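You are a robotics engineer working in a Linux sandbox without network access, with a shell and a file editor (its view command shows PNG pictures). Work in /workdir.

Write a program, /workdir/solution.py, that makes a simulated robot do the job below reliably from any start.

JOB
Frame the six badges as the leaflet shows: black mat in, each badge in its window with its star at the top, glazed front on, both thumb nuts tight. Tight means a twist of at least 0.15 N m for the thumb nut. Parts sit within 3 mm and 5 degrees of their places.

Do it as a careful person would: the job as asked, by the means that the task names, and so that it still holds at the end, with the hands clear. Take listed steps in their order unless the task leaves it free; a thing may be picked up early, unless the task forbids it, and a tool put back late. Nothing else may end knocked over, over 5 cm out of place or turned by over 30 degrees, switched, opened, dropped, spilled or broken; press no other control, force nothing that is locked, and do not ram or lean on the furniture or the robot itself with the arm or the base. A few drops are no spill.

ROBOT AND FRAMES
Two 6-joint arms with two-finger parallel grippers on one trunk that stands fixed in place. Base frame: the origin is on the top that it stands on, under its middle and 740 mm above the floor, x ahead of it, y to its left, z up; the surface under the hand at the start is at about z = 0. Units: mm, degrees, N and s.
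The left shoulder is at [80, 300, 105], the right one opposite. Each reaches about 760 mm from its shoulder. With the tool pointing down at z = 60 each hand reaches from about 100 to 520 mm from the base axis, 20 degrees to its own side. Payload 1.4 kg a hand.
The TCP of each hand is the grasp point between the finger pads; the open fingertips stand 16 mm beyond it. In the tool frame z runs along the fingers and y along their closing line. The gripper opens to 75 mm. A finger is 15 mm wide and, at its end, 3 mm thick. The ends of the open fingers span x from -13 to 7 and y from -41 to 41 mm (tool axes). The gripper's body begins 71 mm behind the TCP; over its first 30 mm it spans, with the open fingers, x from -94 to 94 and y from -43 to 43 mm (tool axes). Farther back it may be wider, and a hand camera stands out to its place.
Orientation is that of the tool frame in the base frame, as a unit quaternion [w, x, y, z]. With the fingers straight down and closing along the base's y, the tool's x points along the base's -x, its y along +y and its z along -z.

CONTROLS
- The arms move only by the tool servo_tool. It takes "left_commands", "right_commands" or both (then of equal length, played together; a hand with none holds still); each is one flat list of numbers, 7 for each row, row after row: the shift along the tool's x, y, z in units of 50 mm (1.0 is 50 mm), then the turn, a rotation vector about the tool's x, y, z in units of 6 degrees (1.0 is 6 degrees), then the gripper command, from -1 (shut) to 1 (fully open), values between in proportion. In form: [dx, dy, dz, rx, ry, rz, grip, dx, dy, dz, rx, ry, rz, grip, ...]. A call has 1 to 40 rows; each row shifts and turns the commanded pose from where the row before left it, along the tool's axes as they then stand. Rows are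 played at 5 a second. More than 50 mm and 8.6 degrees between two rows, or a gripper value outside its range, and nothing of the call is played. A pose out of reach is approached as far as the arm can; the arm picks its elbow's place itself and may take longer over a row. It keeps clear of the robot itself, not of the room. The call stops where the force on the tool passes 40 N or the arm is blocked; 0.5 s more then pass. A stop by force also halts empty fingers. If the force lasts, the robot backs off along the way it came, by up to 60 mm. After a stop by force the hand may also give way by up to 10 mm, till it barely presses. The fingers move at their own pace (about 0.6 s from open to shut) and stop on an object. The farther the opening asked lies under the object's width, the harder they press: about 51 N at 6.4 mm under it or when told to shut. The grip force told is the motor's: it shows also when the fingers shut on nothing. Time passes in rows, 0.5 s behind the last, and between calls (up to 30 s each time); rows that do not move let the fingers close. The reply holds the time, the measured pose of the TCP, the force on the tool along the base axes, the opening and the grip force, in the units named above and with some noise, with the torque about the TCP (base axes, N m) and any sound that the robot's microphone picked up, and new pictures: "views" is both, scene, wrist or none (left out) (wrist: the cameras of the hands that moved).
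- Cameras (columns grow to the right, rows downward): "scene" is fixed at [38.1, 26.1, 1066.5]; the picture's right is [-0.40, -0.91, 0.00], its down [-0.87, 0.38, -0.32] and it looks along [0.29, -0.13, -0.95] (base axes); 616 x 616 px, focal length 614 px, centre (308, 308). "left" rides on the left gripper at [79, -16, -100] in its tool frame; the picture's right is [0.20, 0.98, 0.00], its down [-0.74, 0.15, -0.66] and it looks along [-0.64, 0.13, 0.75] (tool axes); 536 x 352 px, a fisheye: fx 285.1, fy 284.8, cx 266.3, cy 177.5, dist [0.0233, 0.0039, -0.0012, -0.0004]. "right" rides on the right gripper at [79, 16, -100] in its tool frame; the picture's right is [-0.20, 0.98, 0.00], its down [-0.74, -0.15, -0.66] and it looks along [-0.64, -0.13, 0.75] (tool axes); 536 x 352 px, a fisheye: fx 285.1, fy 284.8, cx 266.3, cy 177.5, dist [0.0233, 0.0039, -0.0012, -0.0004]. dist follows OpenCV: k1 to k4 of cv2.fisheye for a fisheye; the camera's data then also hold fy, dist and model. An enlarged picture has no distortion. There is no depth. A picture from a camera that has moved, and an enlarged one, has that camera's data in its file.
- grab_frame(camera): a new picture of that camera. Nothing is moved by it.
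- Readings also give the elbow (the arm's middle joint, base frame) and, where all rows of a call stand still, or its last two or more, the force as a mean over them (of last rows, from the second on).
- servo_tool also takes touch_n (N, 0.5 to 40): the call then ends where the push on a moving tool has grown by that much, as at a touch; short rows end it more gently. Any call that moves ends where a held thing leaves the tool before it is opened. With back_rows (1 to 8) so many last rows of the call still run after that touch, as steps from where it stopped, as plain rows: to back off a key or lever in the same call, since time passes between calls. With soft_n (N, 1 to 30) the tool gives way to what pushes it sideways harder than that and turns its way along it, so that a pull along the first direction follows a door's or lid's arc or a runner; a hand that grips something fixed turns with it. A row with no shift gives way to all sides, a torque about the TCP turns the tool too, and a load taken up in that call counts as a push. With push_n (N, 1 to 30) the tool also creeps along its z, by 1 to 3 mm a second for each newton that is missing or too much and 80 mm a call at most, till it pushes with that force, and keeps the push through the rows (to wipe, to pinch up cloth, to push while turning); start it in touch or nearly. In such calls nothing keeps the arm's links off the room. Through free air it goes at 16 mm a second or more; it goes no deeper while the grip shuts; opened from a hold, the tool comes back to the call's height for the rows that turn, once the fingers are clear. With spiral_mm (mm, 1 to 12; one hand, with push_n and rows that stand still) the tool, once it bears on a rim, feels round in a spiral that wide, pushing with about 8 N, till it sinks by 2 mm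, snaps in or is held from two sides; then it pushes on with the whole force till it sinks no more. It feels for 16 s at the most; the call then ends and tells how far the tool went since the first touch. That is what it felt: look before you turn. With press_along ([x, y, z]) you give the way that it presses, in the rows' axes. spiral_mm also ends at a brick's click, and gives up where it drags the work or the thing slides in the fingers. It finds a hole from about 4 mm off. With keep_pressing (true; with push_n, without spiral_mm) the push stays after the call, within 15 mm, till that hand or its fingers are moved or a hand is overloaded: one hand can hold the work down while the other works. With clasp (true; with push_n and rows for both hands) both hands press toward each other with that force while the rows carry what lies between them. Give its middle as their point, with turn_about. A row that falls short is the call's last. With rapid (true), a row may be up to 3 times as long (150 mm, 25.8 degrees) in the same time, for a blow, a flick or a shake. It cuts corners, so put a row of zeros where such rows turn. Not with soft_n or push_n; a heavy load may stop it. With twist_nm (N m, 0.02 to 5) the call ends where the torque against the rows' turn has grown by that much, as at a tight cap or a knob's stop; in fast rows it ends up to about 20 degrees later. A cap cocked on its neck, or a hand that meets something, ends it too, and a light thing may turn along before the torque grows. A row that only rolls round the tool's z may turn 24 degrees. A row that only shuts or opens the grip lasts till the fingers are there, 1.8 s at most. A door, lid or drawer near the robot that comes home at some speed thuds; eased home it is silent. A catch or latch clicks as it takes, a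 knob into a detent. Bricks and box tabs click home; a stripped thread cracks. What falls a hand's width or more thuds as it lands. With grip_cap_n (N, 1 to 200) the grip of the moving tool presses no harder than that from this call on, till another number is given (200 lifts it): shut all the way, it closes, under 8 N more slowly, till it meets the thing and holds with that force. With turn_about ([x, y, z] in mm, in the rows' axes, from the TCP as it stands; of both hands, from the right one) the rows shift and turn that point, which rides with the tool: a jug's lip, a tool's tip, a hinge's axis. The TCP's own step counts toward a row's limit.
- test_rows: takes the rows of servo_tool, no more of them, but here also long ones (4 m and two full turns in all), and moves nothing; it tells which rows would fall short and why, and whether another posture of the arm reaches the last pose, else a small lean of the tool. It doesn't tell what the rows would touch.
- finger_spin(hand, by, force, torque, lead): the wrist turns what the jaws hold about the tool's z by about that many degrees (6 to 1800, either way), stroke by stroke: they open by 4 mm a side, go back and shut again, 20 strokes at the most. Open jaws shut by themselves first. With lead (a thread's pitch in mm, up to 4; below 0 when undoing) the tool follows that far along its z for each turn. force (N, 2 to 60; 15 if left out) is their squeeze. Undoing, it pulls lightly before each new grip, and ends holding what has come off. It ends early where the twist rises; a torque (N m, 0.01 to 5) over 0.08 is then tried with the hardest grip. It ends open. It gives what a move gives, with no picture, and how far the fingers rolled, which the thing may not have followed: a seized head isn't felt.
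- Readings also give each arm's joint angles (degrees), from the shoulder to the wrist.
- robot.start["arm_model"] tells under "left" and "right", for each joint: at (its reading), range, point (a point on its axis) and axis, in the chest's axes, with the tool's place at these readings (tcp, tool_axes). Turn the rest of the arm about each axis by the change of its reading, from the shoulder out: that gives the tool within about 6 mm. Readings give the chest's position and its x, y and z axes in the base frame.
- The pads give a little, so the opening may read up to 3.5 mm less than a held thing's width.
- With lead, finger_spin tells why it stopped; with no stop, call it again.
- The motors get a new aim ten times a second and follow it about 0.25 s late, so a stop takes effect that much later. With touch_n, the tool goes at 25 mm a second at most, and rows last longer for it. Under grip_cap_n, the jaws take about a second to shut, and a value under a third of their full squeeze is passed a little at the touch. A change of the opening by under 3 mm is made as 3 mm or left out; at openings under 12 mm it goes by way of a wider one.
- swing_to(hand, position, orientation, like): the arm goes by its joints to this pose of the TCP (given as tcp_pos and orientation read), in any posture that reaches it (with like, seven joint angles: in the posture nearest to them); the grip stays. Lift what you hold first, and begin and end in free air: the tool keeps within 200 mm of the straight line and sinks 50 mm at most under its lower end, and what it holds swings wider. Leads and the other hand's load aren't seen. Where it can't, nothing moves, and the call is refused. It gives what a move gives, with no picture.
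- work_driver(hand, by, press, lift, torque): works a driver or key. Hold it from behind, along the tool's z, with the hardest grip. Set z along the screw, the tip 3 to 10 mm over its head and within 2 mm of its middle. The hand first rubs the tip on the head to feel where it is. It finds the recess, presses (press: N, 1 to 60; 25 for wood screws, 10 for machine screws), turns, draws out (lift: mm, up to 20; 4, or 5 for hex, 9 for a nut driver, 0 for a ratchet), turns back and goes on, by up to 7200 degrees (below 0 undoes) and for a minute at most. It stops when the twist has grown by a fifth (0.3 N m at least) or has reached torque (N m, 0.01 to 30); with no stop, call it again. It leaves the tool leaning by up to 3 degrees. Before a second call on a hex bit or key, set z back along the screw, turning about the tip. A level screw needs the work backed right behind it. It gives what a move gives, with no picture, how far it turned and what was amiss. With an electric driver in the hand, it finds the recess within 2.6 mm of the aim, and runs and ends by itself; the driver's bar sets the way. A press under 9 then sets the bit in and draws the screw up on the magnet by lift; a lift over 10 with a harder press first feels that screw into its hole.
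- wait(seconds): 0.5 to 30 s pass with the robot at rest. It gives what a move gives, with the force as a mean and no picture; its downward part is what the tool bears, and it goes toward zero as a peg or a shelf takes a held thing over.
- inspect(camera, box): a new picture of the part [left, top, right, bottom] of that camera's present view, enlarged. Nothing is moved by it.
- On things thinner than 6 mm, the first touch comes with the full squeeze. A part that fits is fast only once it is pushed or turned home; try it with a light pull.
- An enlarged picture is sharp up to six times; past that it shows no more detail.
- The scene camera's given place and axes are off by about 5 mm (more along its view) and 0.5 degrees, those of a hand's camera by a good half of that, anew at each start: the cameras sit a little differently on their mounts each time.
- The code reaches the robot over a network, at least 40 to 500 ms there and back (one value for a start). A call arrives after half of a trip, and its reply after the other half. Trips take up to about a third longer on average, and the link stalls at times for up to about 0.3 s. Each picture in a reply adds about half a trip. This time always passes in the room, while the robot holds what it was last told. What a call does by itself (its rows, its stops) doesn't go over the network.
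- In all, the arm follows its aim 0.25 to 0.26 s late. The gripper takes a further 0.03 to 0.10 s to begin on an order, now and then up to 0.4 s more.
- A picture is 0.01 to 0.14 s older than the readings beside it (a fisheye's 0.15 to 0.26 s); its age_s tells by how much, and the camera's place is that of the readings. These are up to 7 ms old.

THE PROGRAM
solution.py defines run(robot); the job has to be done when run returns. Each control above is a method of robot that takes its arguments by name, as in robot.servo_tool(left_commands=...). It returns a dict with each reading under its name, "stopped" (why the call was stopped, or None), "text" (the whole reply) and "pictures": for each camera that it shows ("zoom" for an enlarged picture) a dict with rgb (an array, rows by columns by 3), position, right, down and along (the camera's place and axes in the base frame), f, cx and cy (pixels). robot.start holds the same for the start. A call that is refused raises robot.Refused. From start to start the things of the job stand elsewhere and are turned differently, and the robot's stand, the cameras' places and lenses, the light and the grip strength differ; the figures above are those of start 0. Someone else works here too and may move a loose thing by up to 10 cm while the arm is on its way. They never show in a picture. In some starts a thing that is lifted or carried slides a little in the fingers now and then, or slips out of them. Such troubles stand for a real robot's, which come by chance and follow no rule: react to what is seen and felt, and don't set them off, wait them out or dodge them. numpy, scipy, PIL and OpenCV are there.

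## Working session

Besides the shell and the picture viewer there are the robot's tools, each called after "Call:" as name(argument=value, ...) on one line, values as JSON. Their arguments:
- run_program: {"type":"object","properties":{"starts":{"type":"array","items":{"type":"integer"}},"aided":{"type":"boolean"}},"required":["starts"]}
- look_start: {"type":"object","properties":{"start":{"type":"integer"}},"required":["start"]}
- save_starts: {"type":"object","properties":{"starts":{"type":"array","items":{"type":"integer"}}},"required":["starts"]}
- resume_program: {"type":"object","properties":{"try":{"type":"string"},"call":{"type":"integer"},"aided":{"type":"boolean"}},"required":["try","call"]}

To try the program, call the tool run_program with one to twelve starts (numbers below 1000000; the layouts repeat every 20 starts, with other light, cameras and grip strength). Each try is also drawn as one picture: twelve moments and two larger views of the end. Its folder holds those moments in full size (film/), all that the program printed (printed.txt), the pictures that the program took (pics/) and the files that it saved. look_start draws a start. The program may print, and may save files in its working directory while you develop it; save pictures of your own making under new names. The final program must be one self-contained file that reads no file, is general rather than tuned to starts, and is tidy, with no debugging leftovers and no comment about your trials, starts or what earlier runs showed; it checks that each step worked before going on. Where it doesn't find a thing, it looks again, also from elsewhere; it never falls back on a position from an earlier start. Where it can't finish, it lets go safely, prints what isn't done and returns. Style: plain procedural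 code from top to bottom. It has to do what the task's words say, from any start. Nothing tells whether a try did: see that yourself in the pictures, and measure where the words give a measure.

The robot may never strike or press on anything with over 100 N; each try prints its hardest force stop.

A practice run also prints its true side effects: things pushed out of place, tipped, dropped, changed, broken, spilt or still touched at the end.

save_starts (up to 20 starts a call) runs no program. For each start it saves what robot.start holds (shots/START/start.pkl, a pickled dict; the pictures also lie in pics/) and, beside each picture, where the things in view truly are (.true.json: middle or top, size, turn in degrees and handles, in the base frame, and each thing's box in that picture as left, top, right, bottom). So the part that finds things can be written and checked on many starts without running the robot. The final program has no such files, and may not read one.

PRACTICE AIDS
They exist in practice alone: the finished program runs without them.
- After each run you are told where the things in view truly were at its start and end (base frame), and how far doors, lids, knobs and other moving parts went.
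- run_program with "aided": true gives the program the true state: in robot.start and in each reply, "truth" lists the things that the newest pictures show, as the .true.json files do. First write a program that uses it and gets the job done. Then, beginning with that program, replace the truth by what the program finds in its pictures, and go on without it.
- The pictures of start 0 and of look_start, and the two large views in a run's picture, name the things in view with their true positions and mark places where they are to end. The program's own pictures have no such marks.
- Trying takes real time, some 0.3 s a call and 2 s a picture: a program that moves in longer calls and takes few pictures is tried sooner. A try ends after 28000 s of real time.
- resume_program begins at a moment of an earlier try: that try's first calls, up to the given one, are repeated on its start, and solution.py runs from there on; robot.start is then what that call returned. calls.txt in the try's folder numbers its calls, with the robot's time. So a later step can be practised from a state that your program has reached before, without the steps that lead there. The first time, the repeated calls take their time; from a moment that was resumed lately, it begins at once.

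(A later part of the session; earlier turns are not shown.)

```bash
cd /workdir; cat src/d_find.py
```

```text
# ---------------------------------------------------------------- recognising things

def face(picture, frame, points):
    """The colours at points of a thing's top face, and whether they show."""
    places = project(picture, carry(frame, points))[0][None]
    return sample(picture["colour"], places)[0], sample(picture["free"], places)[0] > 0.99


def disc_points(radius, step):
    axis = np.arange(-radius, radius + 0.01, step)
    points = block(axis, axis, [0])
    return points[np.hypot(points[:, 0], points[:, 1]) < radius]


def read_badge(picture, frame):
    """The badge's colour, the turn of its star, and how well star and lettering match the face."""
    points = disc_points(16.5, 0.5)
    colours, shows = face(picture, frame, points)
    if shows.mean() < 0.5:
        return None, 0, 0
    colours, (x, y, _) = colours[shows], points[shows].T
    white, turns = colours.min(1), np.arange(0, 360, 3)[:, None]
    up, aside = (np.cos(np.radians(turn)) * x + np.sin(np.radians(turn)) * y for turn in (turns, turns + 90))
    from_point = np.abs(wrapped(np.degrees(np.arctan2(aside, up - STAR_OFFSET)), 72))
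    star = np.hypot(up - STAR_OFFSET, aside) * np.interp(from_point, (0, 36), 1 / np.array(STAR_RADII)) < 1
    rows = np.vstack([white, star + 0.55 * ((np.abs(up + 5) < 4) & (np.abs(aside) < 12))])
    glare = np.linalg.qr(np.c_[x * 0 + 1, x, y, x * x, x * y, y * y])[0]
    rows = rows - rows @ glare @ glare.T
    scores = rows[1:] @ rows[0] / np.linalg.norm(rows[1:], axis=1) / np.hypot(np.linalg.norm(rows[0]), 200)
    ground = np.median(colours[white <= np.percentile(white, 30)], axis=0)
    hue, saturation, _ = cv2.cvtColor(ground[None, None] / 255, cv2.COLOR_RGB2HSV)[0, 0]
    name = min(HUES, key=lambda colour: abs(wrapped(hue - HUES[colour])))
    return name if saturation > 0.25 else None, turns[scores.argmax(), 0], scores.max()


def has_right_inside(picture, kind, frame):
    """Tells the two frames apart: the box shows its pale floor or the black mat, the front shows dim glass."""
    web = np.vstack([block([0], range(-80, 81, 8), [-10]), block(range(-56, 57, 8), (-30.5, 30.5), [-10])])
    inside, shows = face(picture, frame, web)
    rail, rail_shows = face(picture, frame, rectangle((75, 105))[:, :3])
    if shows.sum() < 8 or rail_shows.sum() < 10:
        return False
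    low, middle = np.percentile(inside[shows, 1], (30, 50)) / np.median(rail[rail_shows, 1])
    return low > 0.32 if kind == "front" else low < 0.32 or middle > 0.83


def recognise_badge(picture, guess, spread):
    """From afar the thin ring shows poorly; star and lettering must then match the better."""
    frame, share = fit([picture], "ring", guess, spread, 3)
    if 0.25 < share < 0.7:
        leaning, its_share = fit([picture], "ring", frame, (*spread[:3], 12, 12, 1), 3)
        frame, share = (leaning, its_share) if its_share > share + 0.15 else (frame, share)
    name, turn, match = read_badge(picture, frame) if share > 0.4 else (None, 0, 0)
    if not name or match < max(0.4, 1.05 - share):
        return None, None
    return name, fit([picture], "badge", frame @ pose(turn=(0, 0, turn)), spread, 0.8)[0]


def best_fit(picture, shape, guesses, spread, reach):
    return max((fit([picture], shape, guess, spread, reach) for guess in guesses), key=lambda result: result[1])


def recognise_disc(picture, name, guess, spread):
    """A badge that leans or lies on its face is first found by its colour."""
    spread = (*spread[:3], 12, 12, 1)
    frame, share = measure([picture], name, guess, spread, 5)
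    if 0.2 < share < 0.8:
        guesses = [frame] + [moved(guess, (0, 0, 5), 35 * heading(angle)) for angle in range(0, 360, 45)]
        frame, share = best_fit(picture, name, guesses, spread, 6)
    colour, _, match = read_badge(picture, frame)
    if share < 0.5 or colour != name:
        return None, None
    found = recognise_badge(picture, frame, spread)
    if found[0] or match > 0.25 or share < 0.7:
        return found
    return name, fit([picture], name, frame @ pose((0, 0, -10), (180, 0, 0)), spread, 3)[0]


def shows_collar(picture, frame):
    """A nut's top is smooth. Where rings show on it, the nut stands on its head."""
    points = np.vstack([arc(radius, count=120)[:, :3] for radius in np.arange(4.5, 9.6, 0.5)])
    level = np.log(face(picture, frame, points)[0].sum(1) + 30).reshape(-1, 12, 10).mean(2)
    return np.median(np.abs(level[6:] + level[:-6] - 2 * level[3:-3]).max(0)) > 0.19


def recognise_nut(picture, guess, spread):
    """A nut may also stand on its head, lean on its collar or lie on its side."""
    frame, share = fit([picture], "nut", guess, spread, 5)
    middle = frame @ pose((0, 0, -5)) if share > 0.4 else guess
    if share > 0.4 and shows_collar(picture, frame):
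        frame, share = fit([picture], "nut", middle @ pose((0, 0, -5), (180, 0, 0)), (*spread[:3], 3, 3, 15), 4)
    if 0.2 < share < 0.88:
        guesses = [middle @ pose(turn=tilt * heading(angle)) @ pose((0, 0, 5))
                   for tilt in (44, 90) for angle in range(0, 360, 30)]
        other, its_share = best_fit(picture, "nut", guesses, (*spread[:3], 3, 3, 15), 4)
        if its_share > max(0.78, share + 0.08):
            return "nut", other
    return ("nut", frame) if share > 0.55 else (None, None)


def recognise_board(picture, kind, guess, spread):
    """The box, the front or the mat. The last two may lean on something, and the mat's windows repeat."""
    frame, share = measure([picture], kind, guess, spread, 12)
    if kind != "box" and 0.3 < share < 0.85:
        guesses = [moved(guess, (0, 0, 22), 13 * heading(angle)) for angle in range(0, 360, 45)]
        guesses += [frame @ pose((0, y, 0)) for y in (-61, 61) if kind == "mat"]
        other = best_fit(picture, kind, guesses, (20, 20, 12, 5, 5, 6), 16)
        frame, share = other if other[1] > max(0.75, share + 0.1) else (frame, share)
    if share < (0.7 if kind == "mat" else 0.6) or (kind != "mat" and not has_right_inside(picture, kind, frame)):
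        return None, None
    if kind == "front" and np.all(np.abs(difference(frame, things["box"])[:3]) < (20, 20, 8)):
        return None, None
    return kind, frame @ pose(turn=(0, 0, wrapped(yaw_of(frame), 180) - yaw_of(frame)))


def recognise(picture, kind, guess, spread):
    """Measures a candidate. Gives its name and pose, or two Nones if it is not of that kind."""
    if kind == "badge":
        return recognise_badge(picture, guess, spread)
    if kind == "nut":
        return recognise_nut(picture, guess, spread)
    if kind in HUES:
        return recognise_disc(picture, kind, guess, spread)
    return recognise_board(picture, kind, guess, spread)


def spot(picture, name, centre, half, spread):
    """Looks for a thing within half of centre and notes it, with any other badge that shows."""
    kind, seen = kind_of(name), False
    heights = (centre[2], *{"badge": (23, 11), "nut": (30, 12, 52)}.get(kind, ()))
    for mounted in STUDS.keys() & things.keys() if kind == "nut" else ():
        cover(picture, things[mounted], [2.2 * piece for piece in solids(mounted)])
    if kind == "mat":
        cover(picture, things["box"], solids("box"))
    for shape in dict.fromkeys((kind, name)):
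        count = 6 if shape in ("badge", "nut") else 2
        for height in heights:
            for guess in candidates(picture, shape, np.r_[centre[:2], height], half, count):
                if seen and shape != "badge":
                    break
                found, frame = recognise(picture, shape, guess, spread)
                if found:
                    things[found], seen = frame, seen or found == name
            if seen:
                return True
    return False


def around(centre, radius):
    return arc(radius, centre[2], centre[:2], 12)[:, :3]


def nearest_hand(point):
    return min(arms, key=lambda hand: bearing(hand, point)[1])


def view_pose(hand, centre, roll=0.0, height=100.0):
    """A pose from which the hand's camera looks down on centre, clear of the leaflet behind the box."""
    azimuth, distance = bearing(hand, centre)
    tips = np.r_[centre[:2], height] - heading(azimuth) * (distance - np.clip(distance, 190, 490))
    if "box" in things:
        tips[0] = min(tips[0], things["box"][0, 3] + 125)
    return hand_pose(tips, azimuth + roll)


def look_for(hand, name, centre, half, roll=0.0):
    if arms[hand]["gap"] < 70:
        set_gap(hand, 75)
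    travel(hand, view_pose(hand, centre, roll))
    size = half + (25 if kind_of(name) in ("badge", "nut") else 110)
    picture = look(hand, around(centre, size))
    return any(spot(picture, name, centre, within, arms[hand]["spread"])
               for within in ((35, half) if name == "nut" else (half,)))


def look_again(name):
    """Looks with a hand's camera around the place where the thing was last seen, and forgets that place if in vain."""
    centre = things.pop(name)[:3, 3]
    return look_for(nearest_hand(centre), name, centre, 110)


def search(name):
    """Finds a thing: where it was last seen, then with the scene camera, then hand over the whole table."""
    height = {"box": BOX_TOP, "front": 34}.get(name, 22)
    if name in things and look_again(name):
        return
    middle = things["box"][:2, 3] if "box" in things else (330, 0)
    likely = {"box": 0, "front": 260, "nut": 260}.get(name, -260)
    for y in sorted((-260, 0, 260), key=lambda y: abs(y - likely)):
        for hand in arms:
            if not arms[hand]["parked"]:
                park(hand)
        centre = np.array([middle[0], middle[1] + y, height], float)
        if spot(look("scene", around(centre, 260)), name, centre, 230, [40, 40, 10, 1, 1, 6]):
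            things[name][2, 3] = height  # from so far off, the height does not show
            if look_again(name):
                return
    grid = [(x, y) for y in range(-390, 391, 130) for x in (-30, 100, -160)]
    for roll in (0, 60):
        for x, y in sorted(grid, key=lambda place: abs(place[1] - likely)):
            centre = np.array([max(170, middle[0] + x), middle[1] + y, height], float)
            hand = nearest_hand(centre)
            if look_for(hand, name, centre, 110, roll * SIDE[hand]):
                return
    raise RuntimeError(f"the {name} is nowhere to be seen")


# ---------------------------------------------------------------- calibration on the box

def fingertip_sightings(hand):
    """Each fingertip's apex in the tool frame, with the ray along which the camera sees it."""
    arm, frame = arms[hand], tool(hand)
    apexes = [np.array([6.7, side * (arm["gap"] / 2 + 1.55), 15]) for side in (-1, 1)]
    picture = look(hand, carry(frame, block((-3, 17), (-50, 50), [15])))
    brightness, result = picture["colour"].max(2), []
    for apex in apexes:
        up = np.cross((0, 1, 0), apex - arm["mount"][:3, 3])
        aside, along = np.meshgrid(np.arange(-9, 9, 0.1), np.arange(-14, 10, 0.1))
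        points = apex + aside[..., None] * (0, 1, 0) + along[..., None] * up / np.linalg.norm(up)
        patch = sample(brightness, project(picture, carry(frame, points))[0])
        finger, ground = np.percentile(patch[:40], 10), np.median(patch)
        _, labels, boxes, _ = cv2.connectedComponentsWithStats(np.uint8(patch < 0.6 * finger + 0.4 * ground))
        dark = labels == 1 + boxes[1:, 4].argmax()
        top = np.flatnonzero(dark.sum(1) >= 5).max()
        if ground > 1.5 * finger and 30 < top < len(patch) - 5 and dark[top - 14:top - 4].sum() < 400:
            seen = points[top, int(round(np.nonzero(dark[top - 14:top - 4])[1].mean()))]
            ray = carry(inverse(arm["mount"]), seen)
            result.append((apex, ray / np.linalg.norm(ray)))
    return result


def adjust(hand, views, tips):
    """Fits the joints' zero points, the arm's footing and the camera's mount. Gives each view's misfit."""
    arm = arms[hand]
    usual = np.array([3] * 6 + [30, 30, 10, 0.5, 0.5] + [3, 3, 3, 0.3, 0.3, 0.3])

    def misfits(values):
        arm["offsets"], arm["base"] = values[:6], pose(values[6:9], (*values[9:11], 0))
        arm["mount"] = moved(arm["stated mount"], values[11:14], values[14:17])
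        result = [difference(tool(hand, joints) @ arm["mount"] @ seen, things["box"]) / [1, 1, 0.7, 0.2, 0.2, 0.2]
                  for joints, seen in views]
        result += [np.cross(carry(inverse(arm["mount"]), apex), ray) / 0.15 for apex, ray in tips]
        return np.concatenate(result + [values / usual])

    best = least_squares(misfits, np.zeros(len(usual)), loss="soft_l1", f_scale=2)
    return np.abs(misfits(best.x)[:6 * len(views)]).reshape(-1, 6).max(1)


def calibrate(hand):
    """The joints read some degrees wrong, so the hand first measures itself against the box and its own fingers."""
    arm, box, views, tips = arms[hand], things["box"], [], []
    centre = box[:3, 3]
    for back, roll, height in ((0, 0, 110), (-10, 75, 85), (-20, -75, 110), (70, 20, 135), (-45, 0, 70),
                               (20, 40, 120), (20, -40, 90), (0, -20, 130)):
        travel(hand, view_pose(hand, centre - heading(bearing(hand, centre)[0]) * back, roll, height))
        if len(tips) < 4:
            tips += fingertip_sightings(hand)
        picture = look(hand, carry(box, rectangle((100, 130))[:, :3]))
        found = spot(picture, "box", centre, 30 if views else 90, UNCALIBRATED)
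        seen, things["box"] = things["box"], box
        if found and np.abs(difference(seen, box)[3:]).max() < 20:
            views.append((arm["joints"], inverse(picture["pose"]) @ seen))
            misfits = adjust(hand, views, tips)
            if len(views) >= 4 and misfits.max() > 5:
                del views[misfits.argmax()]
                adjust(hand, views, tips)
        if len(views) >= 5 and len(tips) >= 2:
            break
    if len(views) < 4 or len(tips) < 2:
        raise RuntimeError(f"the {hand} hand could not be calibrated")
    arm["spread"] = CALIBRATED
```

```bash
cd /workdir; cat src/e_handle.py
```

```text
# ---------------------------------------------------------------- choosing a grasp

def grasps(kind):
    """Tool poses in a thing's frame, each with a cost."""
    if kind == "mat":
        return [(tilt + abs(y) / 10, hand_pose((0, y, -6), yaw, tilt))
                for y in (0, -61, 61) for yaw in (90, -90) for tilt in range(0, 25, 2)]
    if kind == "front":
        return [(tilt + (x > 0) * 20, hand_pose((x, 0, -9), yaw, tilt))
                for x in (-75, 75) for yaw in (90, -90) for tilt in range(0, 21, 4)]
    if kind == "nut":
        return [(0, hand_pose((0, 0, -9), yaw)) for yaw in range(-180, 180, 15)]
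    return [(tilt, hand_pose((0, 0, -5.7 + 0.08 * tilt), yaw, tilt))
            for yaw in range(-180, 180, 15) for tilt in range(0, 15, 2)]


def finger_room(frame, gap, name):
    """How far the fingers, opened to gap, stay from the other things, and the gripper from the trunk."""
    sides = [(7, 3, 16), (-7, 3, 16), (7, 5, 6), (-4, 5, 6), (-14.5, 5, 6), (7, 9, -9), (-26, 9, -9)]
    points = carry(frame, [(x, side * (gap / 2 + y), z) for x, y, z in sides for side in (-1, 1)])
    body = carry(frame, block((-94, 0, 110), (-45, 45), [-90]))
    room = np.hypot(body[:, 0], body[:, 1]).min() - TRUNK_RADIUS
    for other, place in things.items():
        if other in (name, "mat"):
            continue
        x, y, _ = np.abs(carry(inverse(place), points)).T
        if other in ("box", "front"):
            aside = np.abs(np.maximum(x - 75, y - 105)) - 10
        else:
            aside = np.hypot(x, y) - (BADGE_RADIUS if other in WINDOWS else NUT_RADIUS)
        room = min(room, np.maximum(aside, 2 * (points[:, 2] - place[2, 3])).min())
    return room


def roll_of(hand, frame):
    """How far the tool in this pose is rolled from looking away from its arm's axis."""
    return wrapped(yaw_of(frame) + 180 - bearing(hand, frame[:3, 3])[0])


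def turned_for(hand, place, grasp, roll=0.0):
    """The place, turned about its upright axis so that the hand in this grasp has that roll."""
    return moved(place, turn=(0, 0, roll - roll_of(hand, place @ grasp)))


def staleness(name, frame):
    """A cost for coming at a thing from a side that has been tried before."""
    return sum(3 * (abs(wrapped(yaw - yaw_of(frame))) < 20) for other, yaw in approaches if other == name)


def choose_straddle(name):
    """A hand and an upright grasp across the disc of a badge or nut that lies askew."""
    frame, options = things[name], []
    middle = carry(frame, (0, 0, -4.5))
    tips = middle - (0, 0, min(5, (middle[2] - carry(frame, np.vstack(solids(name)))[:, 2].min()) / 2))
    hand, lean = nearest_hand(tips), np.degrees(np.arctan2(frame[1, 2], frame[0, 2]))
    for yaw in range(0, 360, 15 if tilt_of(frame) > 180 - ASKEW else 180):
        goal = hand_pose(tips, lean + yaw)
        roll = abs(roll_of(hand, goal))
        if roll < 105:
            crowding = 3 * max(0, 3 - finger_room(goal, GRIPS[kind_of(name)][0], name))
            options.append((crowding + roll / 40 + staleness(name, goal), goal))
    goal = min(options, key=lambda option: option[0])[1]
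    goal[:3, :3] = tool(hand, solve_leaning(hand, raised(goal, 20), 4.0))[:3, :3]
    return hand, inverse(frame) @ moved(goal, tips - carry(goal, (0, 0, FINGERTIP)))


def choose_grasp(name, goal, any_turn):
    """The hand and the grasp that serve best both where the thing lies and at goal, or None."""
    kind = kind_of(name)
    opening, width, _ = GRIPS[kind]
    options = []
    for cost, grasp in grasps(kind):
        start = things[name] @ grasp
        cost += 3 * max(0, 3 - finger_room(start, opening, name)) + staleness(name, start)
        for hand in arms:
            end = (turned_for(hand, goal, grasp) if any_turn else goal) @ grasp
            roll = max(abs(roll_of(hand, frame)) for frame in (start, end))
            if roll < 113 and max(bearing(hand, frame[:3, 3])[1] for frame in (start, end)) < 570:
                crowding = 3 * max(0, 3 - finger_room(end, width + 4, name))
                options.append((cost + crowding + roll / 40, hand, grasp, (start, end)))
    for _, hand, grasp, ends in sorted(options, key=lambda option: option[0]):
        if all(leeway(hand, raised(end, height)) > 4 for end in ends for height in (HOVER[kind], 0)):
            return hand, grasp
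    return None


# ---------------------------------------------------------------- picking up and setting down

def look_over(hand, name, frame, margin=8):
    """A picture of a thing in this pose."""
    return look(hand, carry(frame, np.vstack(solids(name)) * (1 + margin / SIZES[kind_of(name)])))


def shape_of(name):
    """The shape by which a thing is measured as it now lies."""
    return name if name in WINDOWS and tilt_of(things[name]) > 90 else kind_of(name)


def find_near(name, picture, spread):
    """Looks for a thing within 25 mm of its noted pose. A thing that shows no turn keeps the noted one."""
    before = things[name]
    if 5 < tilt_of(before) < 150:
        frame, share = measure([picture], shape_of(name), before, (8, 8, 6, 3, 3, 3), 6)
        if share > (0.6 if name == "nut" else 0.75):
            things[name] = frame
            return True
    top = carry(before, np.vstack(solids(name)))[:, 2].max()
    found = spot(picture, name, np.r_[before[:2, 3], top], 25, spread)
    if found and shape_of(name) in ("nut", *WINDOWS):
        things[name] = spun_like(things[name], before)
    return found


def track(name, picture, tilt=0.7):
    """Measures a thing anew near the pose in which it was last seen. Its tilt is good to about tilt."""
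    frame, share = measure([picture], shape_of(name), things[name], (4, 4, 3, tilt, tilt, 2), 5)
    if share > 0.65:
        things[name] = frame
    elif not find_near(name, picture, (20, 20, 6, tilt, tilt, 6)):
        raise RuntimeError(f"the {name} is not where it was")


def check_hold(hand, picture):
    """Measures how the held thing sits in the fingers, and marks what it hides."""
    arm = arms[hand]
    name = arm["held"]
    if not holds(hand):
        raise RuntimeError(f"the {name} is no longer in the hand")
    guess = tool(hand) @ arm["in hand"]
    frame, share = measure([picture], kind_of(name), guess, (4, 4, 3, 4, 4, 4), 4)
    if name == "nut" and tilt_of(inverse(guess) @ frame) < 6.5:  # a smaller tilt is not told from its chamfer
        guess[:3, 3] = frame[:3, 3]
        frame, share = measure([picture], "nut", guess, (3, 3, 2, 0.3, 0.3, 0.1), 4)
    if share < 0.6:
        raise RuntimeError(f"the {name} has shifted in the hand")
    arm["in hand"], things[name] = inverse(tool(hand)) @ frame, frame
    cover(picture, frame, solids(name))


def holds(hand):
    arm = arms[hand]
    return arm["held"] is not None and abs(arm["gap"] - GRIPS[kind_of(arm["held"])][1]) < 5


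def grip(hand, name, grasp):
    """Shuts the fingers, which centre the thing between them."""
    arm = arms[hand]
    set_gap(hand, 0, GRIPS[kind_of(name)][2])
    arm["held"], arm["in hand"] = name, inverse(tool(hand)) @ things[name]
    arm["in hand"][1, 3] = inverse(grasp)[1, 3]
    if not holds(hand):
        raise RuntimeError(f"the fingers missed the {name}")


def pick_up(hand, name, grasp):
    """Takes the thing. Gives False, with the hand empty, if it is not where it was seen."""
    arm, kind = arms[hand], kind_of(name)
    planned = things[name]
    approaches.append((name, yaw_of(planned @ grasp)))
    set_gap(hand, GRIPS[kind][0])
    travel(hand, raised(planned @ grasp, 45))
    if not find_near(name, look_over(hand, name, planned, 25), arm["spread"]):
        search(name)
        return False
    if np.abs(difference(things[name], planned)[3:]).max() > (15 if tilt_of(planned) > ASKEW else 8):
        return False
    if tilt_of(planned) > ASKEW:
        grasp = inverse(things[name]) @ moved(planned @ grasp, difference(things[name], planned)[:3])
    rim = carry(things[name], np.vstack(solids(name)))[:, 2].max()
    above = 5 + rim - carry(things[name] @ grasp, (0, 0, FINGERTIP))[2]
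    for _ in range(3):
        settle(hand, raised(things[name] @ grasp, min(above, 40)), 1.0, 2)
        track(name, look_over(hand, name, things[name]))
        goal = things[name] @ grasp
        error = difference(goal, tool(hand))
        if np.linalg.norm(error[:2]) > 12 or np.abs(error[3:]).max() > 8:
            return False
        if np.linalg.norm(error[:2]) < (1.2 if kind == "nut" else 2.0):
            break
    expect_free(sink(hand, goal[2, 3]))
    if tool(hand)[2, 3] > goal[2, 3] + 2.8:
        expect_free(sink(hand, goal[2, 3] + 1))
    arm["taken from"] = things[name]
    grip(hand, name, grasp)
    expect_free(sink(hand, goal[2, 3] + 14, 3))
    return True


def carry_over(hand, goal, height, within=2.0):
    """Brings the held thing to height above goal."""
    arm = arms[hand]
    target = raised(goal, height) @ inverse(arm["in hand"])
    if np.linalg.norm(difference(target, tool(hand))[:2]) > 15:
        travel(hand, raised(target, 8))
    return settle(hand, target, within, 3 if within > 1 else 6, SIZES[kind_of(arm["held"])])


def lower(hand, goal):
    """Takes the held thing straight down to goal's height, and on until it rests."""
    expect_free(sink(hand, (goal @ inverse(arms[hand]["in hand"]))[2, 3] + 1))
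    for _ in range(6):
        height = tool(hand)[2, 3]
        expect_free(sink(hand, height - 2.5, 1.0))
        if height - tool(hand)[2, 3] < 1.2:
            return


def let_go(hand):
    """Opens a little and draws the fingers straight up."""
    arm = arms[hand]
    things[arm["held"]] = tool(hand) @ arm["in hand"]
    set_gap(hand, max(arm["gap"], GRIPS[kind_of(arm["held"])][1]) + 5)
    arm["held"] = None
    sink(hand, tool(hand)[2, 3] + 22, 4)


def set_down(hand, place):
    carry_over(hand, place, 12)
    lower(hand, place)
    let_go(hand)


def spare_places(name):
    """Free places on the table before the board, where either hand can take a badge or nut."""
    others = [frame for other, frame in things.items() if other != name]
    for y in (0, 50, -50, 100, -100):
        place = pose((things["box"][0, 3] - 130 - SIZES[kind_of(name)], y, THICKNESS[kind_of(name)]))
        if all(np.linalg.norm(difference(frame, place)[:2]) > 75 for frame in others):
            yield place


def relay(name):
    """Lays a thing aside for the hand that can bring it to its place."""
    for place in spare_places(name) if kind_of(name) in ("badge", "nut") else ():
        choice = choose_grasp(name, place, True)
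        if choice:
            hand, grasp = choice
            if pick_up(hand, name, grasp):
                set_down(hand, turned_for(hand, place, grasp))
            return
    del things[name]
    raise RuntimeError(f"no hand reaches the {name}")


def hand_over(giver):
    """Passes a thing that was taken upside down to the other hand, which takes it from the opposite side."""
    taker, name = OTHER[giver], arms[giver]["held"]
    hold = inverse(spun_like(arms[giver]["in hand"], np.eye(4)))
    grasp = hand_pose((0, 0, -8 if name == "nut" else -6), 0)
    crosswise, back = pose(turn=(0, 0, -90 * SIDE[giver])), pose((0, 0, -36))
    approach = crosswise @ pose((0, 0, 50)) @ grasp
    places = [hand_pose((250, y, 250), -90 * SIDE[giver], tilt) for y in (-25, 0, 25) for tilt in range(70, 111, 10)]
    meeting = max(places, key=lambda place: min(leeway(giver, place @ hold @ back), leeway(taker, place @ approach)))
    travel(giver, meeting @ hold)
    set_gap(taker, GRIPS[kind_of(name)][0])
    go_over(taker, meeting @ approach)
    frame = meeting @ crosswise
    for distance in (22, 14):
        picture = look_over(taker, name, frame, 25)
        picture["pose"] = inverse(frame) @ picture["pose"]
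        if not spot(picture, name, np.zeros(3), 25, (20, 20, 10, 2, 2, 6)) or tilt_of(things[name]) > 20:
            raise RuntimeError(f"the {taker} hand does not see the {name} in the other")
        things[name], frame = frame @ things[name], frame @ pose(things[name][:3, 3])
        settle(taker, frame @ pose((0, 0, distance)) @ grasp, 1.0, 3)
    expect_free(follow(taker, line(taker, tool(taker), frame @ grasp, 2)))
    arms[taker]["taken from"] = turned_for(taker, next(spare_places(name)), grasp)
    grip(taker, name, grasp)
    set_gap(giver, arms[giver]["gap"] + 14)
    arms[giver]["held"] = None
    expect_free(follow(giver, line(giver, tool(giver), tool(giver) @ back, 6)))
    return taker


def set_upright(name):
    """Takes a badge or nut that lies askew and lays it aside, tipped so far that it comes to rest upright."""
    hand, grasp = choose_straddle(name)
    if not pick_up(hand, name, grasp):
        return
    if tilt_of(things[name]) > 125:
        hand = hand_over(hand)
    x, _, z = arms[hand]["in hand"][:3, 2]
    tips = min(spare_places(name), key=lambda place: bearing(hand, place[:3, 3])[1])[:3, 3]
    frame = hand_pose(tips, -90 * SIDE[hand], np.clip(np.degrees(np.arctan2(-x, -z)), -28, 28))
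    place = frame @ arms[hand]["in hand"]
    set_down(hand, raised(place, -carry(place, np.vstack(solids(name)))[:, 2].min()))
    search(name)


def fetch(name, goal):
    """Takes the thing in a hand that can bring it to goal, and gives that hand."""
    if name not in things:
        search(name)
    for _ in range(8):
        if kind_of(name) in ("badge", "nut") and tilt_of(things[name]) > ASKEW:
            set_upright(name)
            continue
        choice = choose_grasp(name, goal, name == "nut")
        if choice is None:
            relay(name)
        elif pick_up(choice[0], name, choice[1]):
            return choice[0]
    raise RuntimeError(f"the {name} could not be picked up")


def free_hands():
    """After a mishap: puts back what a hand still holds, and looks where a lost thing fell."""
    take_readings(robot.wait(seconds=1.0))
    for hand, arm in arms.items():
        if holds(hand):
            set_down(hand, arm["taken from"])
        lost, arm["held"] = arm["held"], None
        if arm["grip"] == -1:
            set_gap(hand, arm["gap"] + 8)
        if lost:
            place = levelled(tool(hand) @ arm["in hand"])
            things[lost] = raised(place, arm["taken from"][2, 3] - place[2, 3])
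            go_over(hand, raised(tool(hand), 40))
            search(lost)
```

```bash
cd /workdir; cat src/f_steps.py src/g_run.py; cat dev/build.sh dev/hooks.py dev/x2.py
```

```text
# ---------------------------------------------------------------- the leaflet's steps

def place_of(name):
    """Where a part belongs."""
    x, y = {**WINDOWS, **STUDS}.get(name, (0, 0))
    bed = {"front": 0, "nut": THICKNESS["front"]}.get(kind_of(name), -BOX_DEPTH)
    return things["box"] @ pose((x, y, bed + THICKNESS[kind_of(name)]))


def misplacement(name):
    """How far a part is from its place, along that place's axes."""
    return difference(inverse(place_of(name)) @ things[name], np.eye(4))


def put_mat():
    hand = fetch("mat", place_of("mat"))
    for height in (HOVER["mat"] + 8, HOVER["mat"]):
        carry_over(hand, place_of("mat"), height)
        picture = look_over(hand, "box", things["box"])
        check_hold(hand, picture)
        track("box", picture)
    carry_over(hand, place_of("mat"), HOVER["mat"] - 2, 0.8)
    expect_free(sink(hand, (place_of("mat") @ inverse(arms[hand]["in hand"]))[2, 3] + 2))
    let_go(hand)
    travel(hand, raised(tool(hand), 40))
    picture = look_over(hand, "box", things["box"])
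    track("box", picture)
    cover(picture, things["box"], solids("box"))
    things["mat"] = place_of("mat")
    track("mat", picture, 4)
    error = misplacement("mat")
    return abs(error[2]) < 2.5 and np.abs(error[3:5]).max() < 1.5


def track_window(name, picture):
    """Measures the badge's window anew, and moves the box's pose along with it."""
    guess = raised(place_of(name), THICKNESS["mat"] - THICKNESS["badge"])
    frame, share = measure([picture], "window", guess, (4, 4, 2, 0.3, 0.3, 0.01), 5)
    if share < 0.6:
        raise RuntimeError(f"the window for the {name} badge does not show")
    things["box"] = moved(things["box"], difference(frame, guess)[:3])


def badge_is_in(name):
    """So near its window, a badge lies level only if it has dropped in."""
    error = misplacement(name)
    return np.linalg.norm(error[:3]) < 8 and np.linalg.norm(error[3:5]) < 2.3 and abs(error[5]) < 3


def put_badge(name):
    hand = fetch(name, place_of(name))
    carry_over(hand, place_of(name), HOVER["badge"])
    picture = look_over(hand, name, raised(place_of(name), 8), 14)
    check_hold(hand, picture)
    track_window(name, picture)
    for _ in range(3):
        if np.linalg.norm(carry_over(hand, place_of(name), 8, 0.7)[:2]) < 1.7:
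            break
    else:
        raise RuntimeError(f"the {name} badge could not be lined up with its window")
    expect_free(sink(hand, (place_of(name) @ inverse(arms[hand]["in hand"]))[2, 3] + 0.5))
    let_go(hand)
    things[name] = place_of(name)
    track(name, look_over(hand, name, things[name]), 5)
    return badge_is_in(name)


def look_from_above():
    """A picture of the box in which all six windows show between the fingers."""
    set_gap("left", 75)
    travel("left", hand_pose(carry(things["box"], (-8, 62, 100)), yaw_of(things["box"]) - 90))
    return look_over("left", "box", things["box"])


def survey_badges():
    """Measures all badges against the box and sets anew any that has shifted."""
    track("box", look_from_above())
    for name in WINDOWS:
        picture = look_over("left", name, place_of(name), 14)
        if not spot(picture, name, place_of(name)[:3, 3], 12, (4, 4, 3, 5, 5, 6)) or not badge_is_in(name):
            put_badge(name)
            return False
        seats[name] = inverse(things["box"]) @ things[name]
    return True


def track_display(picture):
    """Measures the box anew by the badges, which still show when the front hides its rails."""
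    frame, share = measure([picture], "display", things["box"], (4, 4, 3, 1, 1, 2), 5)
    if share < 0.5:
        raise RuntimeError("the badges do not show through the glass")
    things["box"] = frame


def watch_front(hand):
    """How far the held front is from its place."""
    picture = look_over(hand, "box", things["box"])
    check_hold(hand, picture)
    track_display(picture)
    return misplacement("front")


def front_is_on():
    """Looks from above whether the front lies flush on the box."""
    picture = look_from_above()
    frame, share = measure([picture], "front", place_of("front"), (4, 4, 4, 2, 2, 2), 5)
    if share < 0.65 or not has_right_inside(picture, "front", frame):
        return False
    things["front"] = frame
    cover(picture, frame, solids("front"))
    track_display(picture)
    error = misplacement("front")
    return np.abs(error[:3]).max() < 2.5 and np.abs(error[3:]).max() < 1.5


def put_front():
    if "front" in things and np.linalg.norm(misplacement("front")[:2]) < 15 and front_is_on():
        return True
    hand = fetch("front", place_of("front"))
    carry_over(hand, place_of("front"), HOVER["front"] + 4)
    watch_front(hand)
    for x, y in NUDGES:
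        carry_over(hand, place_of("front") @ pose((x, y, 0)), STUD_HEIGHT + 3.5, 0.6)
        tips = tool(hand)[2, 3] - watch_front(hand)[2] + STUD_HEIGHT
        expect_free(sink(hand, tips - 7, 1.5))
        error = watch_front(hand)
        if error[2] + STUD_Y * abs(np.radians(error[3])) < STUD_HEIGHT - 2.5:
            lower(hand, place_of("front"))
            let_go(hand)
            return front_is_on()
        expect_free(sink(hand, tips + 5))
    raise RuntimeError("the front does not go onto the studs")


def track_closed_box(hand):
    """Measures the box anew by the front that lies on it."""
    picture = look_over(hand, "front", place_of("front"), 4)
    frame, share = measure([picture], "front", place_of("front"), (4, 4, 3, 1, 1, 2), 5)
    if share < 0.65:
        raise RuntimeError("the box is not where it was")
    things["front"], things["box"] = frame, frame @ pose((0, 0, -THICKNESS["front"]))


def watch_nut(hand, name):
    """How far the held nut is from its seat on the stud of that name."""
    track_closed_box(hand)
    check_hold(hand, look_over(hand, "nut", tool(hand) @ arms[hand]["in hand"], 12))
    return difference(things["nut"], place_of(name))[:3]


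def stroke(hand):
    """Turns the gripped nut clockwise and opens. Gives the angle at which it was tight, or None."""
    start = tool(hand)
    turns = np.linspace(0, -STROKE_ROLL - roll_of(hand, start), 31)[1:]
    path = [solve_leaning(hand, moved(start, (0, 0, PITCH * turn / 360), (0, 0, turn))) for turn in turns]
    reply = follow(hand, path, twist_nm=TWIST)
    set_gap(hand, 44)
    if reply["stopped"] and "torque" in reply["stopped"]:
        return abs(wrapped(yaw_of(start) - yaw_of(tool(hand))))
    return expect_free(reply)


def find_stud(hand, name):
    """How far the stud, seen from under the held nut, stands from the middle of its hole in the front."""
    track_closed_box(hand)
    picture = look_over(hand, "nut", raised(tool(hand) @ arms[hand]["in hand"], -5), 14)
    check_hold(hand, picture)
    guess = things["box"] @ pose((*STUDS[name], STUD_HEIGHT))
    frame, share = fit([picture], "stud", guess, (2, 2, 0.05, 0.1, 0.1, 0.1), 2.5)
    if share < 0.6:
        raise RuntimeError(f"the stud for the {name} does not show")
    return difference(frame, guess)[:3]


def start_nut(name):
    """Lines a loose nut up just over the stud's tip and lets it settle on. Pushed on, it would jolt the badges."""
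    hand = fetch("nut", place_of(name))
    arm = arms[hand]
    carry_over(hand, turned_for(hand, place_of(name), inverse(arm["in hand"]), STROKE_ROLL), HOVER["nut"])
    offset = find_stud(hand, name)
    for attempt in range(8):
        goal = turned_for(hand, moved(place_of(name), offset), inverse(arm["in hand"]), STROKE_ROLL)
        carry_over(hand, goal, 10.8, 0.4)
        error = watch_nut(hand, name) - offset
        if np.linalg.norm(error[:2]) < 0.5 + 0.04 * attempt and error[2] < 11.8 + 0.1 * attempt:
            return let_go(hand)
    raise RuntimeError(f"the {name} could not be lined up with its stud")


def look_at_stud(hand, name):
    """Brings the open fingers over the stud, rolled back for a stroke. Notes the nut on it, if there is one."""
    if abs(arms[hand]["gap"] - 44) > 3:
        set_gap(hand, 44)
    grasp = hand_pose((0, 0, 12), 0)
    travel(hand, turned_for(hand, place_of(name), grasp, STROKE_ROLL) @ grasp)
    track_closed_box(hand)
    guess = raised(place_of(name), 3)
    frame, share = fit([look_over(hand, name, guess, 12)], "nut", guess, (1, 1, 4, 0.3, 0.3, 0.1), 4)
    things.pop(name, None)
    if share > 0.45 and np.linalg.norm(difference(frame, guess)[:2]) < 3:
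        things[name] = frame
        things.pop("nut", None)
    return name in things


def put_nut(name):
    """Runs a nut down its stud, until two strokes in a row end on the full twist."""
    hand, was_tight = nearest_hand(place_of(name)[:3, 3]), False
    if not look_at_stud(hand, name):
        start_nut(name)
    grasp = hand_pose((0, 0, -8), 0)
    for _ in range(16):
        if not look_at_stud(hand, name):
            raise RuntimeError(f"the {name} is not on its stud")
        settle(hand, turned_for(hand, things[name], grasp, STROKE_ROLL) @ grasp, 1.5, 3)
        set_gap(hand, 0, 40)
        if abs(arms[hand]["gap"] - GRIPS["nut"][1]) > 4:
            raise RuntimeError(f"the fingers missed the {name}")
        angle = stroke(hand)
        if was_tight and angle is not None and angle < 60:
            return misplacement(name)[2] < 2.5
        was_tight = angle is not None
    return False


# ---------------------------------------------------------------- the job

def get_ready():
    for hand in arms:
        park(hand)
        feel_friction(hand)
        park(hand)
    search("box")
    things["box"] = pose(np.r_[things["box"][:2, 3], BOX_TOP], (0, 0, yaw_of(things["box"])))
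    for hand in arms:
        calibrate(hand)
    return True


def find_box_again(closed):
    """Looks whether the box has been moved, and takes along what is noted as being on it."""
    before, name = things["box"], "front" if closed else "box"
    on_it = {other: inverse(before) @ frame for other, frame in things.items()
             if np.all(np.abs(carry(inverse(before), frame[:3, 3])[:2]) < FRAME_OUTER)}
    centre = things[name][:3, 3]
    if look_for(nearest_hand(centre), name, centre, 120):
        box = things[name] @ inverse(on_it[name])
        things.update({other: box @ frame for other, frame in on_it.items()})


def persist(step, *arguments):
    """Tries a step until it has worked, clearing up after each mishap."""
    for attempt in range(8):
        try:
            if attempt:
                free_hands()
            if attempt and step is not get_ready:
                find_box_again(step is put_nut)
            if step(*arguments):
                return True
        except Exception as trouble:
            print(f"Trouble: {trouble}.")
    return False


def withdraw():
    """Lets go of anything still held and takes both hands clear of the work."""
    for action, arguments in 2 * [(free_hands, ()), (park, ("left",)), (park, ("right",))]:
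        try:
            if not all(arm["parked"] and not arm["held"] for arm in arms.values()):
                action(*arguments)
        except Exception as trouble:
            print(f"Trouble: {trouble}.")


def run(the_robot):
    global robot
    robot = the_robot
    for hand in SIDE:
        set_up_arm(hand)
    steps = [("measuring the arms", get_ready), ("the mat", put_mat),
             *((f"the {name} badge", put_badge, name) for name in WINDOWS),
             ("checking the badges", survey_badges), ("the glazed front", put_front),
             *((f"the {name}", put_nut, name) for name in STUDS)]
    while steps and persist(*steps[0][1:]):
        del steps[0]
    withdraw()
    print("Not done: " + ", ".join(step[0] for step in steps) + "." if steps else "The badges are framed.")
#!/bin/bash
# build.sh [experiment.py]: program parts + hooks + experiment -> solution.py
cd /workdir; cat src/[a-z]_*.py dev/hooks.py $1 > solution.py; python3 -m py_compile solution.py && wc -l solution.py


# ======== development hooks ========
import pickle as _pk, time as _time, os as _os, copy as _copy, types as _types, traceback as _tb
from PIL import Image as _Image
np.set_printoptions(linewidth=220, suppress=True, precision=2)
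_D = dict(n=0, calls=0, t0=_time.time(), clock=0, log=open('log.txt', 'w'), depth=0)
def six(T): return np.r_[T[:3, 3], difference(T, levelled(T))[3:5], yaw_of(T)]
def say(*a): print(f"[{_D['calls']:3d} {_D['clock']:4.0f}s]", *a, file=_D['log'], flush=True)
def _wrap_robot(real):
    w = _types.SimpleNamespace(start=real.start, Refused=real.Refused)
    def mk(name):
        def f(**k):
            _D['calls'] += 1
            r = getattr(real, name)(**k)
            _D['clock'] = r.get('clock', _D['clock'])
            if name != 'inspect': _D['last'] = r
            odd = [l for l in r['text'].split('\n') if l.strip() and not l.startswith(('left_', 'right_', 'chest', 'clock', 'head')) and 'joints allow' not in l]
            if name not in ('inspect', 'grab_frame') and odd:
                say('!!', name, {a: b for a, b in k.items() if 'commands' not in a}, '|', ' / '.join(odd)[:260], 'gaps', r.get('left_finger_gap'), r.get('right_finger_gap'))
            return r
        return f
    for n in ('servo_tool', 'inspect', 'grab_frame', 'wait', 'finger_spin', 'test_rows', 'swing_to'): setattr(w, n, mk(n))
    return w
_look = look
def look(camera, points):
    p = _look(camera, points); _D['n'] += 1; p['id'] = _D['n']
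    _Image.fromarray(p['rgb']).save(f"p{_D['n']:03d}.png")
    meta = {k: v for k, v in p.items() if k not in ('rgb', 'colour', 'free')}
    meta.update(cam=camera, things=dict(things), seats=dict(seats), arm=dict(arms[camera]) if camera in arms else None, tool=tool(camera) if camera in arms else None)
    _pk.dump(meta, open(f"p{_D['n']:03d}.pkl", 'wb')); return p
_fit = fit
def fit(pictures, shape, guess, spread, reach, *a, **k):
    T, q = _fit(pictures, shape, guess, spread, reach, *a, **k)
    with open('fits.pkl', 'ab') as f: _pk.dump(dict(ids=[p['id'] for p in pictures], shape=shape, guess=guess, spread=spread, reach=reach, T=T, q=q, free=[np.packbits(p['free'] > .5) for p in pictures] if q > .4 or reach < 12 and shape not in ('ring', 'nut') else None), f)
    if shape != 'ring' and not (shape == 'nut' and spread[5] == 15 and q < .75) and (q > .4 or reach < 12 and shape != 'nut') and not (shape == 'badge' and reach < 1): say('  fit', [p['id'] for p in pictures], shape, six(T), 'd', difference(T, guess), f'q {q:.2f}')
    return T, q
def _trace(name):
    f = globals().get(name)
    if f is None: return
    def g(*a, **k):
        short = lambda v: six(v) if isinstance(v, np.ndarray) and v.shape == (4, 4) else '..' if isinstance(v, (list, dict)) or callable(v) else v
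        if name in _BEFORE: say('>', name, *map(short, a))
        try: r = f(*a, **k)
        except RuntimeError as e:
            if not hasattr(e, 'told'): e.told = 1; say('XX', name, e)
            raise
        except Exception as e:
            if not hasattr(e, 'told'): e.told = 1; say('XXX', name, _tb.format_exc()[-900:])
            raise
        if name == 'spot': say('  spot', a[0]['id'], a[1], r, six(things[a[1]]) if r else '')
        elif name in _AFTER: say(' ', name, *map(short, a), '->', *(map(short, r) if isinstance(r, tuple) else [short(r)]))
        return r
    g.tag = name; globals()[name] = g
_BEFORE = ['start_nut', 'find_box_again', 'survey_badges', 'search', 'calibrate', 'pick_up', 'put_mat', 'put_badge', 'put_front', 'put_nut', 'relay', 'set_down', 'lower', 'unwind']
_AFTER = ['settle', 'adjust', 'choose_grasp', 'misplacement', 'spot']
for _n in set(_BEFORE + _AFTER): _trace(_n)
_follow = follow
def follow(hand, path, **k):
    r = _follow(hand, path, **k); e = np.linalg.norm(difference(tool(hand, path[-1]), tool(hand))[:3])
    if e > 12: say('  LAG', hand, round(e), path[-1] - arms[hand]['joints'], 'at', arms[hand]['joints'])
    return r
def force(hand): return np.array(_D['last'][hand + '_ft_force'])
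_sink = sink
def sink(hand, height, *a, **k):
    s = tool(hand); r = _sink(hand, height, *a, **k)
    say('  sink', hand, f'{s[2,3]:.1f}->{height:.1f}', 'err', difference(tool(hand), raised(s, height - s[2, 3])), 'F', force(hand)); return r
_set_gap = set_gap
def set_gap(hand, gap, *a, **k):
    r = _set_gap(hand, gap, *a, **k); say('  gap', hand, gap, '->', arms[hand]['gap'], r[hand + '_gripper_force']); return r
def checkpoint(tag):
    _pk.dump(dict(arms=arms, things=things, seats=seats, start={k: v for k, v in robot.start.items() if k != 'truth'}, calls=_D['calls']), open(f'state_{tag}.pkl', 'wb')); say('== checkpoint', tag, 'real', round(_time.time() - _D['t0']))
def restore(real, tag):
    "after resume_program: takes the state of the try named in /workdir/tmp/resume.txt"
    global robot
    st = _pk.load(open(f"/workdir/runs/{open('/workdir/tmp/resume.txt').read().strip()}/state_{tag}.pkl", 'rb'))
    robot = _wrap_robot(real); robot.start = st['start']; arms.update(st['arms']); [a.setdefault('friction', FRICTION) for a in arms.values()]; things.update(st["things"]); seats.update(st.get("seats", {})); _D['calls'] = st['calls']
    take_readings(robot.wait(seconds=0.5))
def begin(real):
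    global robot
    robot = _wrap_robot(real)
    for h in SIDE: set_up_arm(h)
_run, _persist = run, persist
def persist(step, *a):
    r = _persist(step, *a); tag = (a[0] if a else getattr(step,'tag',step.__name__)).replace(' ', '_'); say('STEP', tag, r); checkpoint(tag); return r
_stroke = stroke
def stroke(hand):
    r = _stroke(hand); say('  stroke', hand, r); return r
_watch_nut = watch_nut
def watch_nut(hand, name):
    r = _watch_nut(hand, name); say('  watch_nut', r, 'F', force(hand)); return r
_find_stud = find_stud
def find_stud(hand, name):
    r = _find_stud(hand, name); say('  find_stud', r); return r
_search = search
def search(name):
    try: return _search(name)
    except RuntimeError as e:
        if 'nowhere' in str(e): checkpoint('lost')
        raise
_free_hands = free_hands
def free_hands():
    _D['mishaps'] = _D.get('mishaps', 0) + 1; checkpoint(f"mishap{_D['mishaps']}"); return _free_hands()
def run(real):
    try: _run(_wrap_robot(real))
    except Exception: print(_tb.format_exc()[-600:])
```

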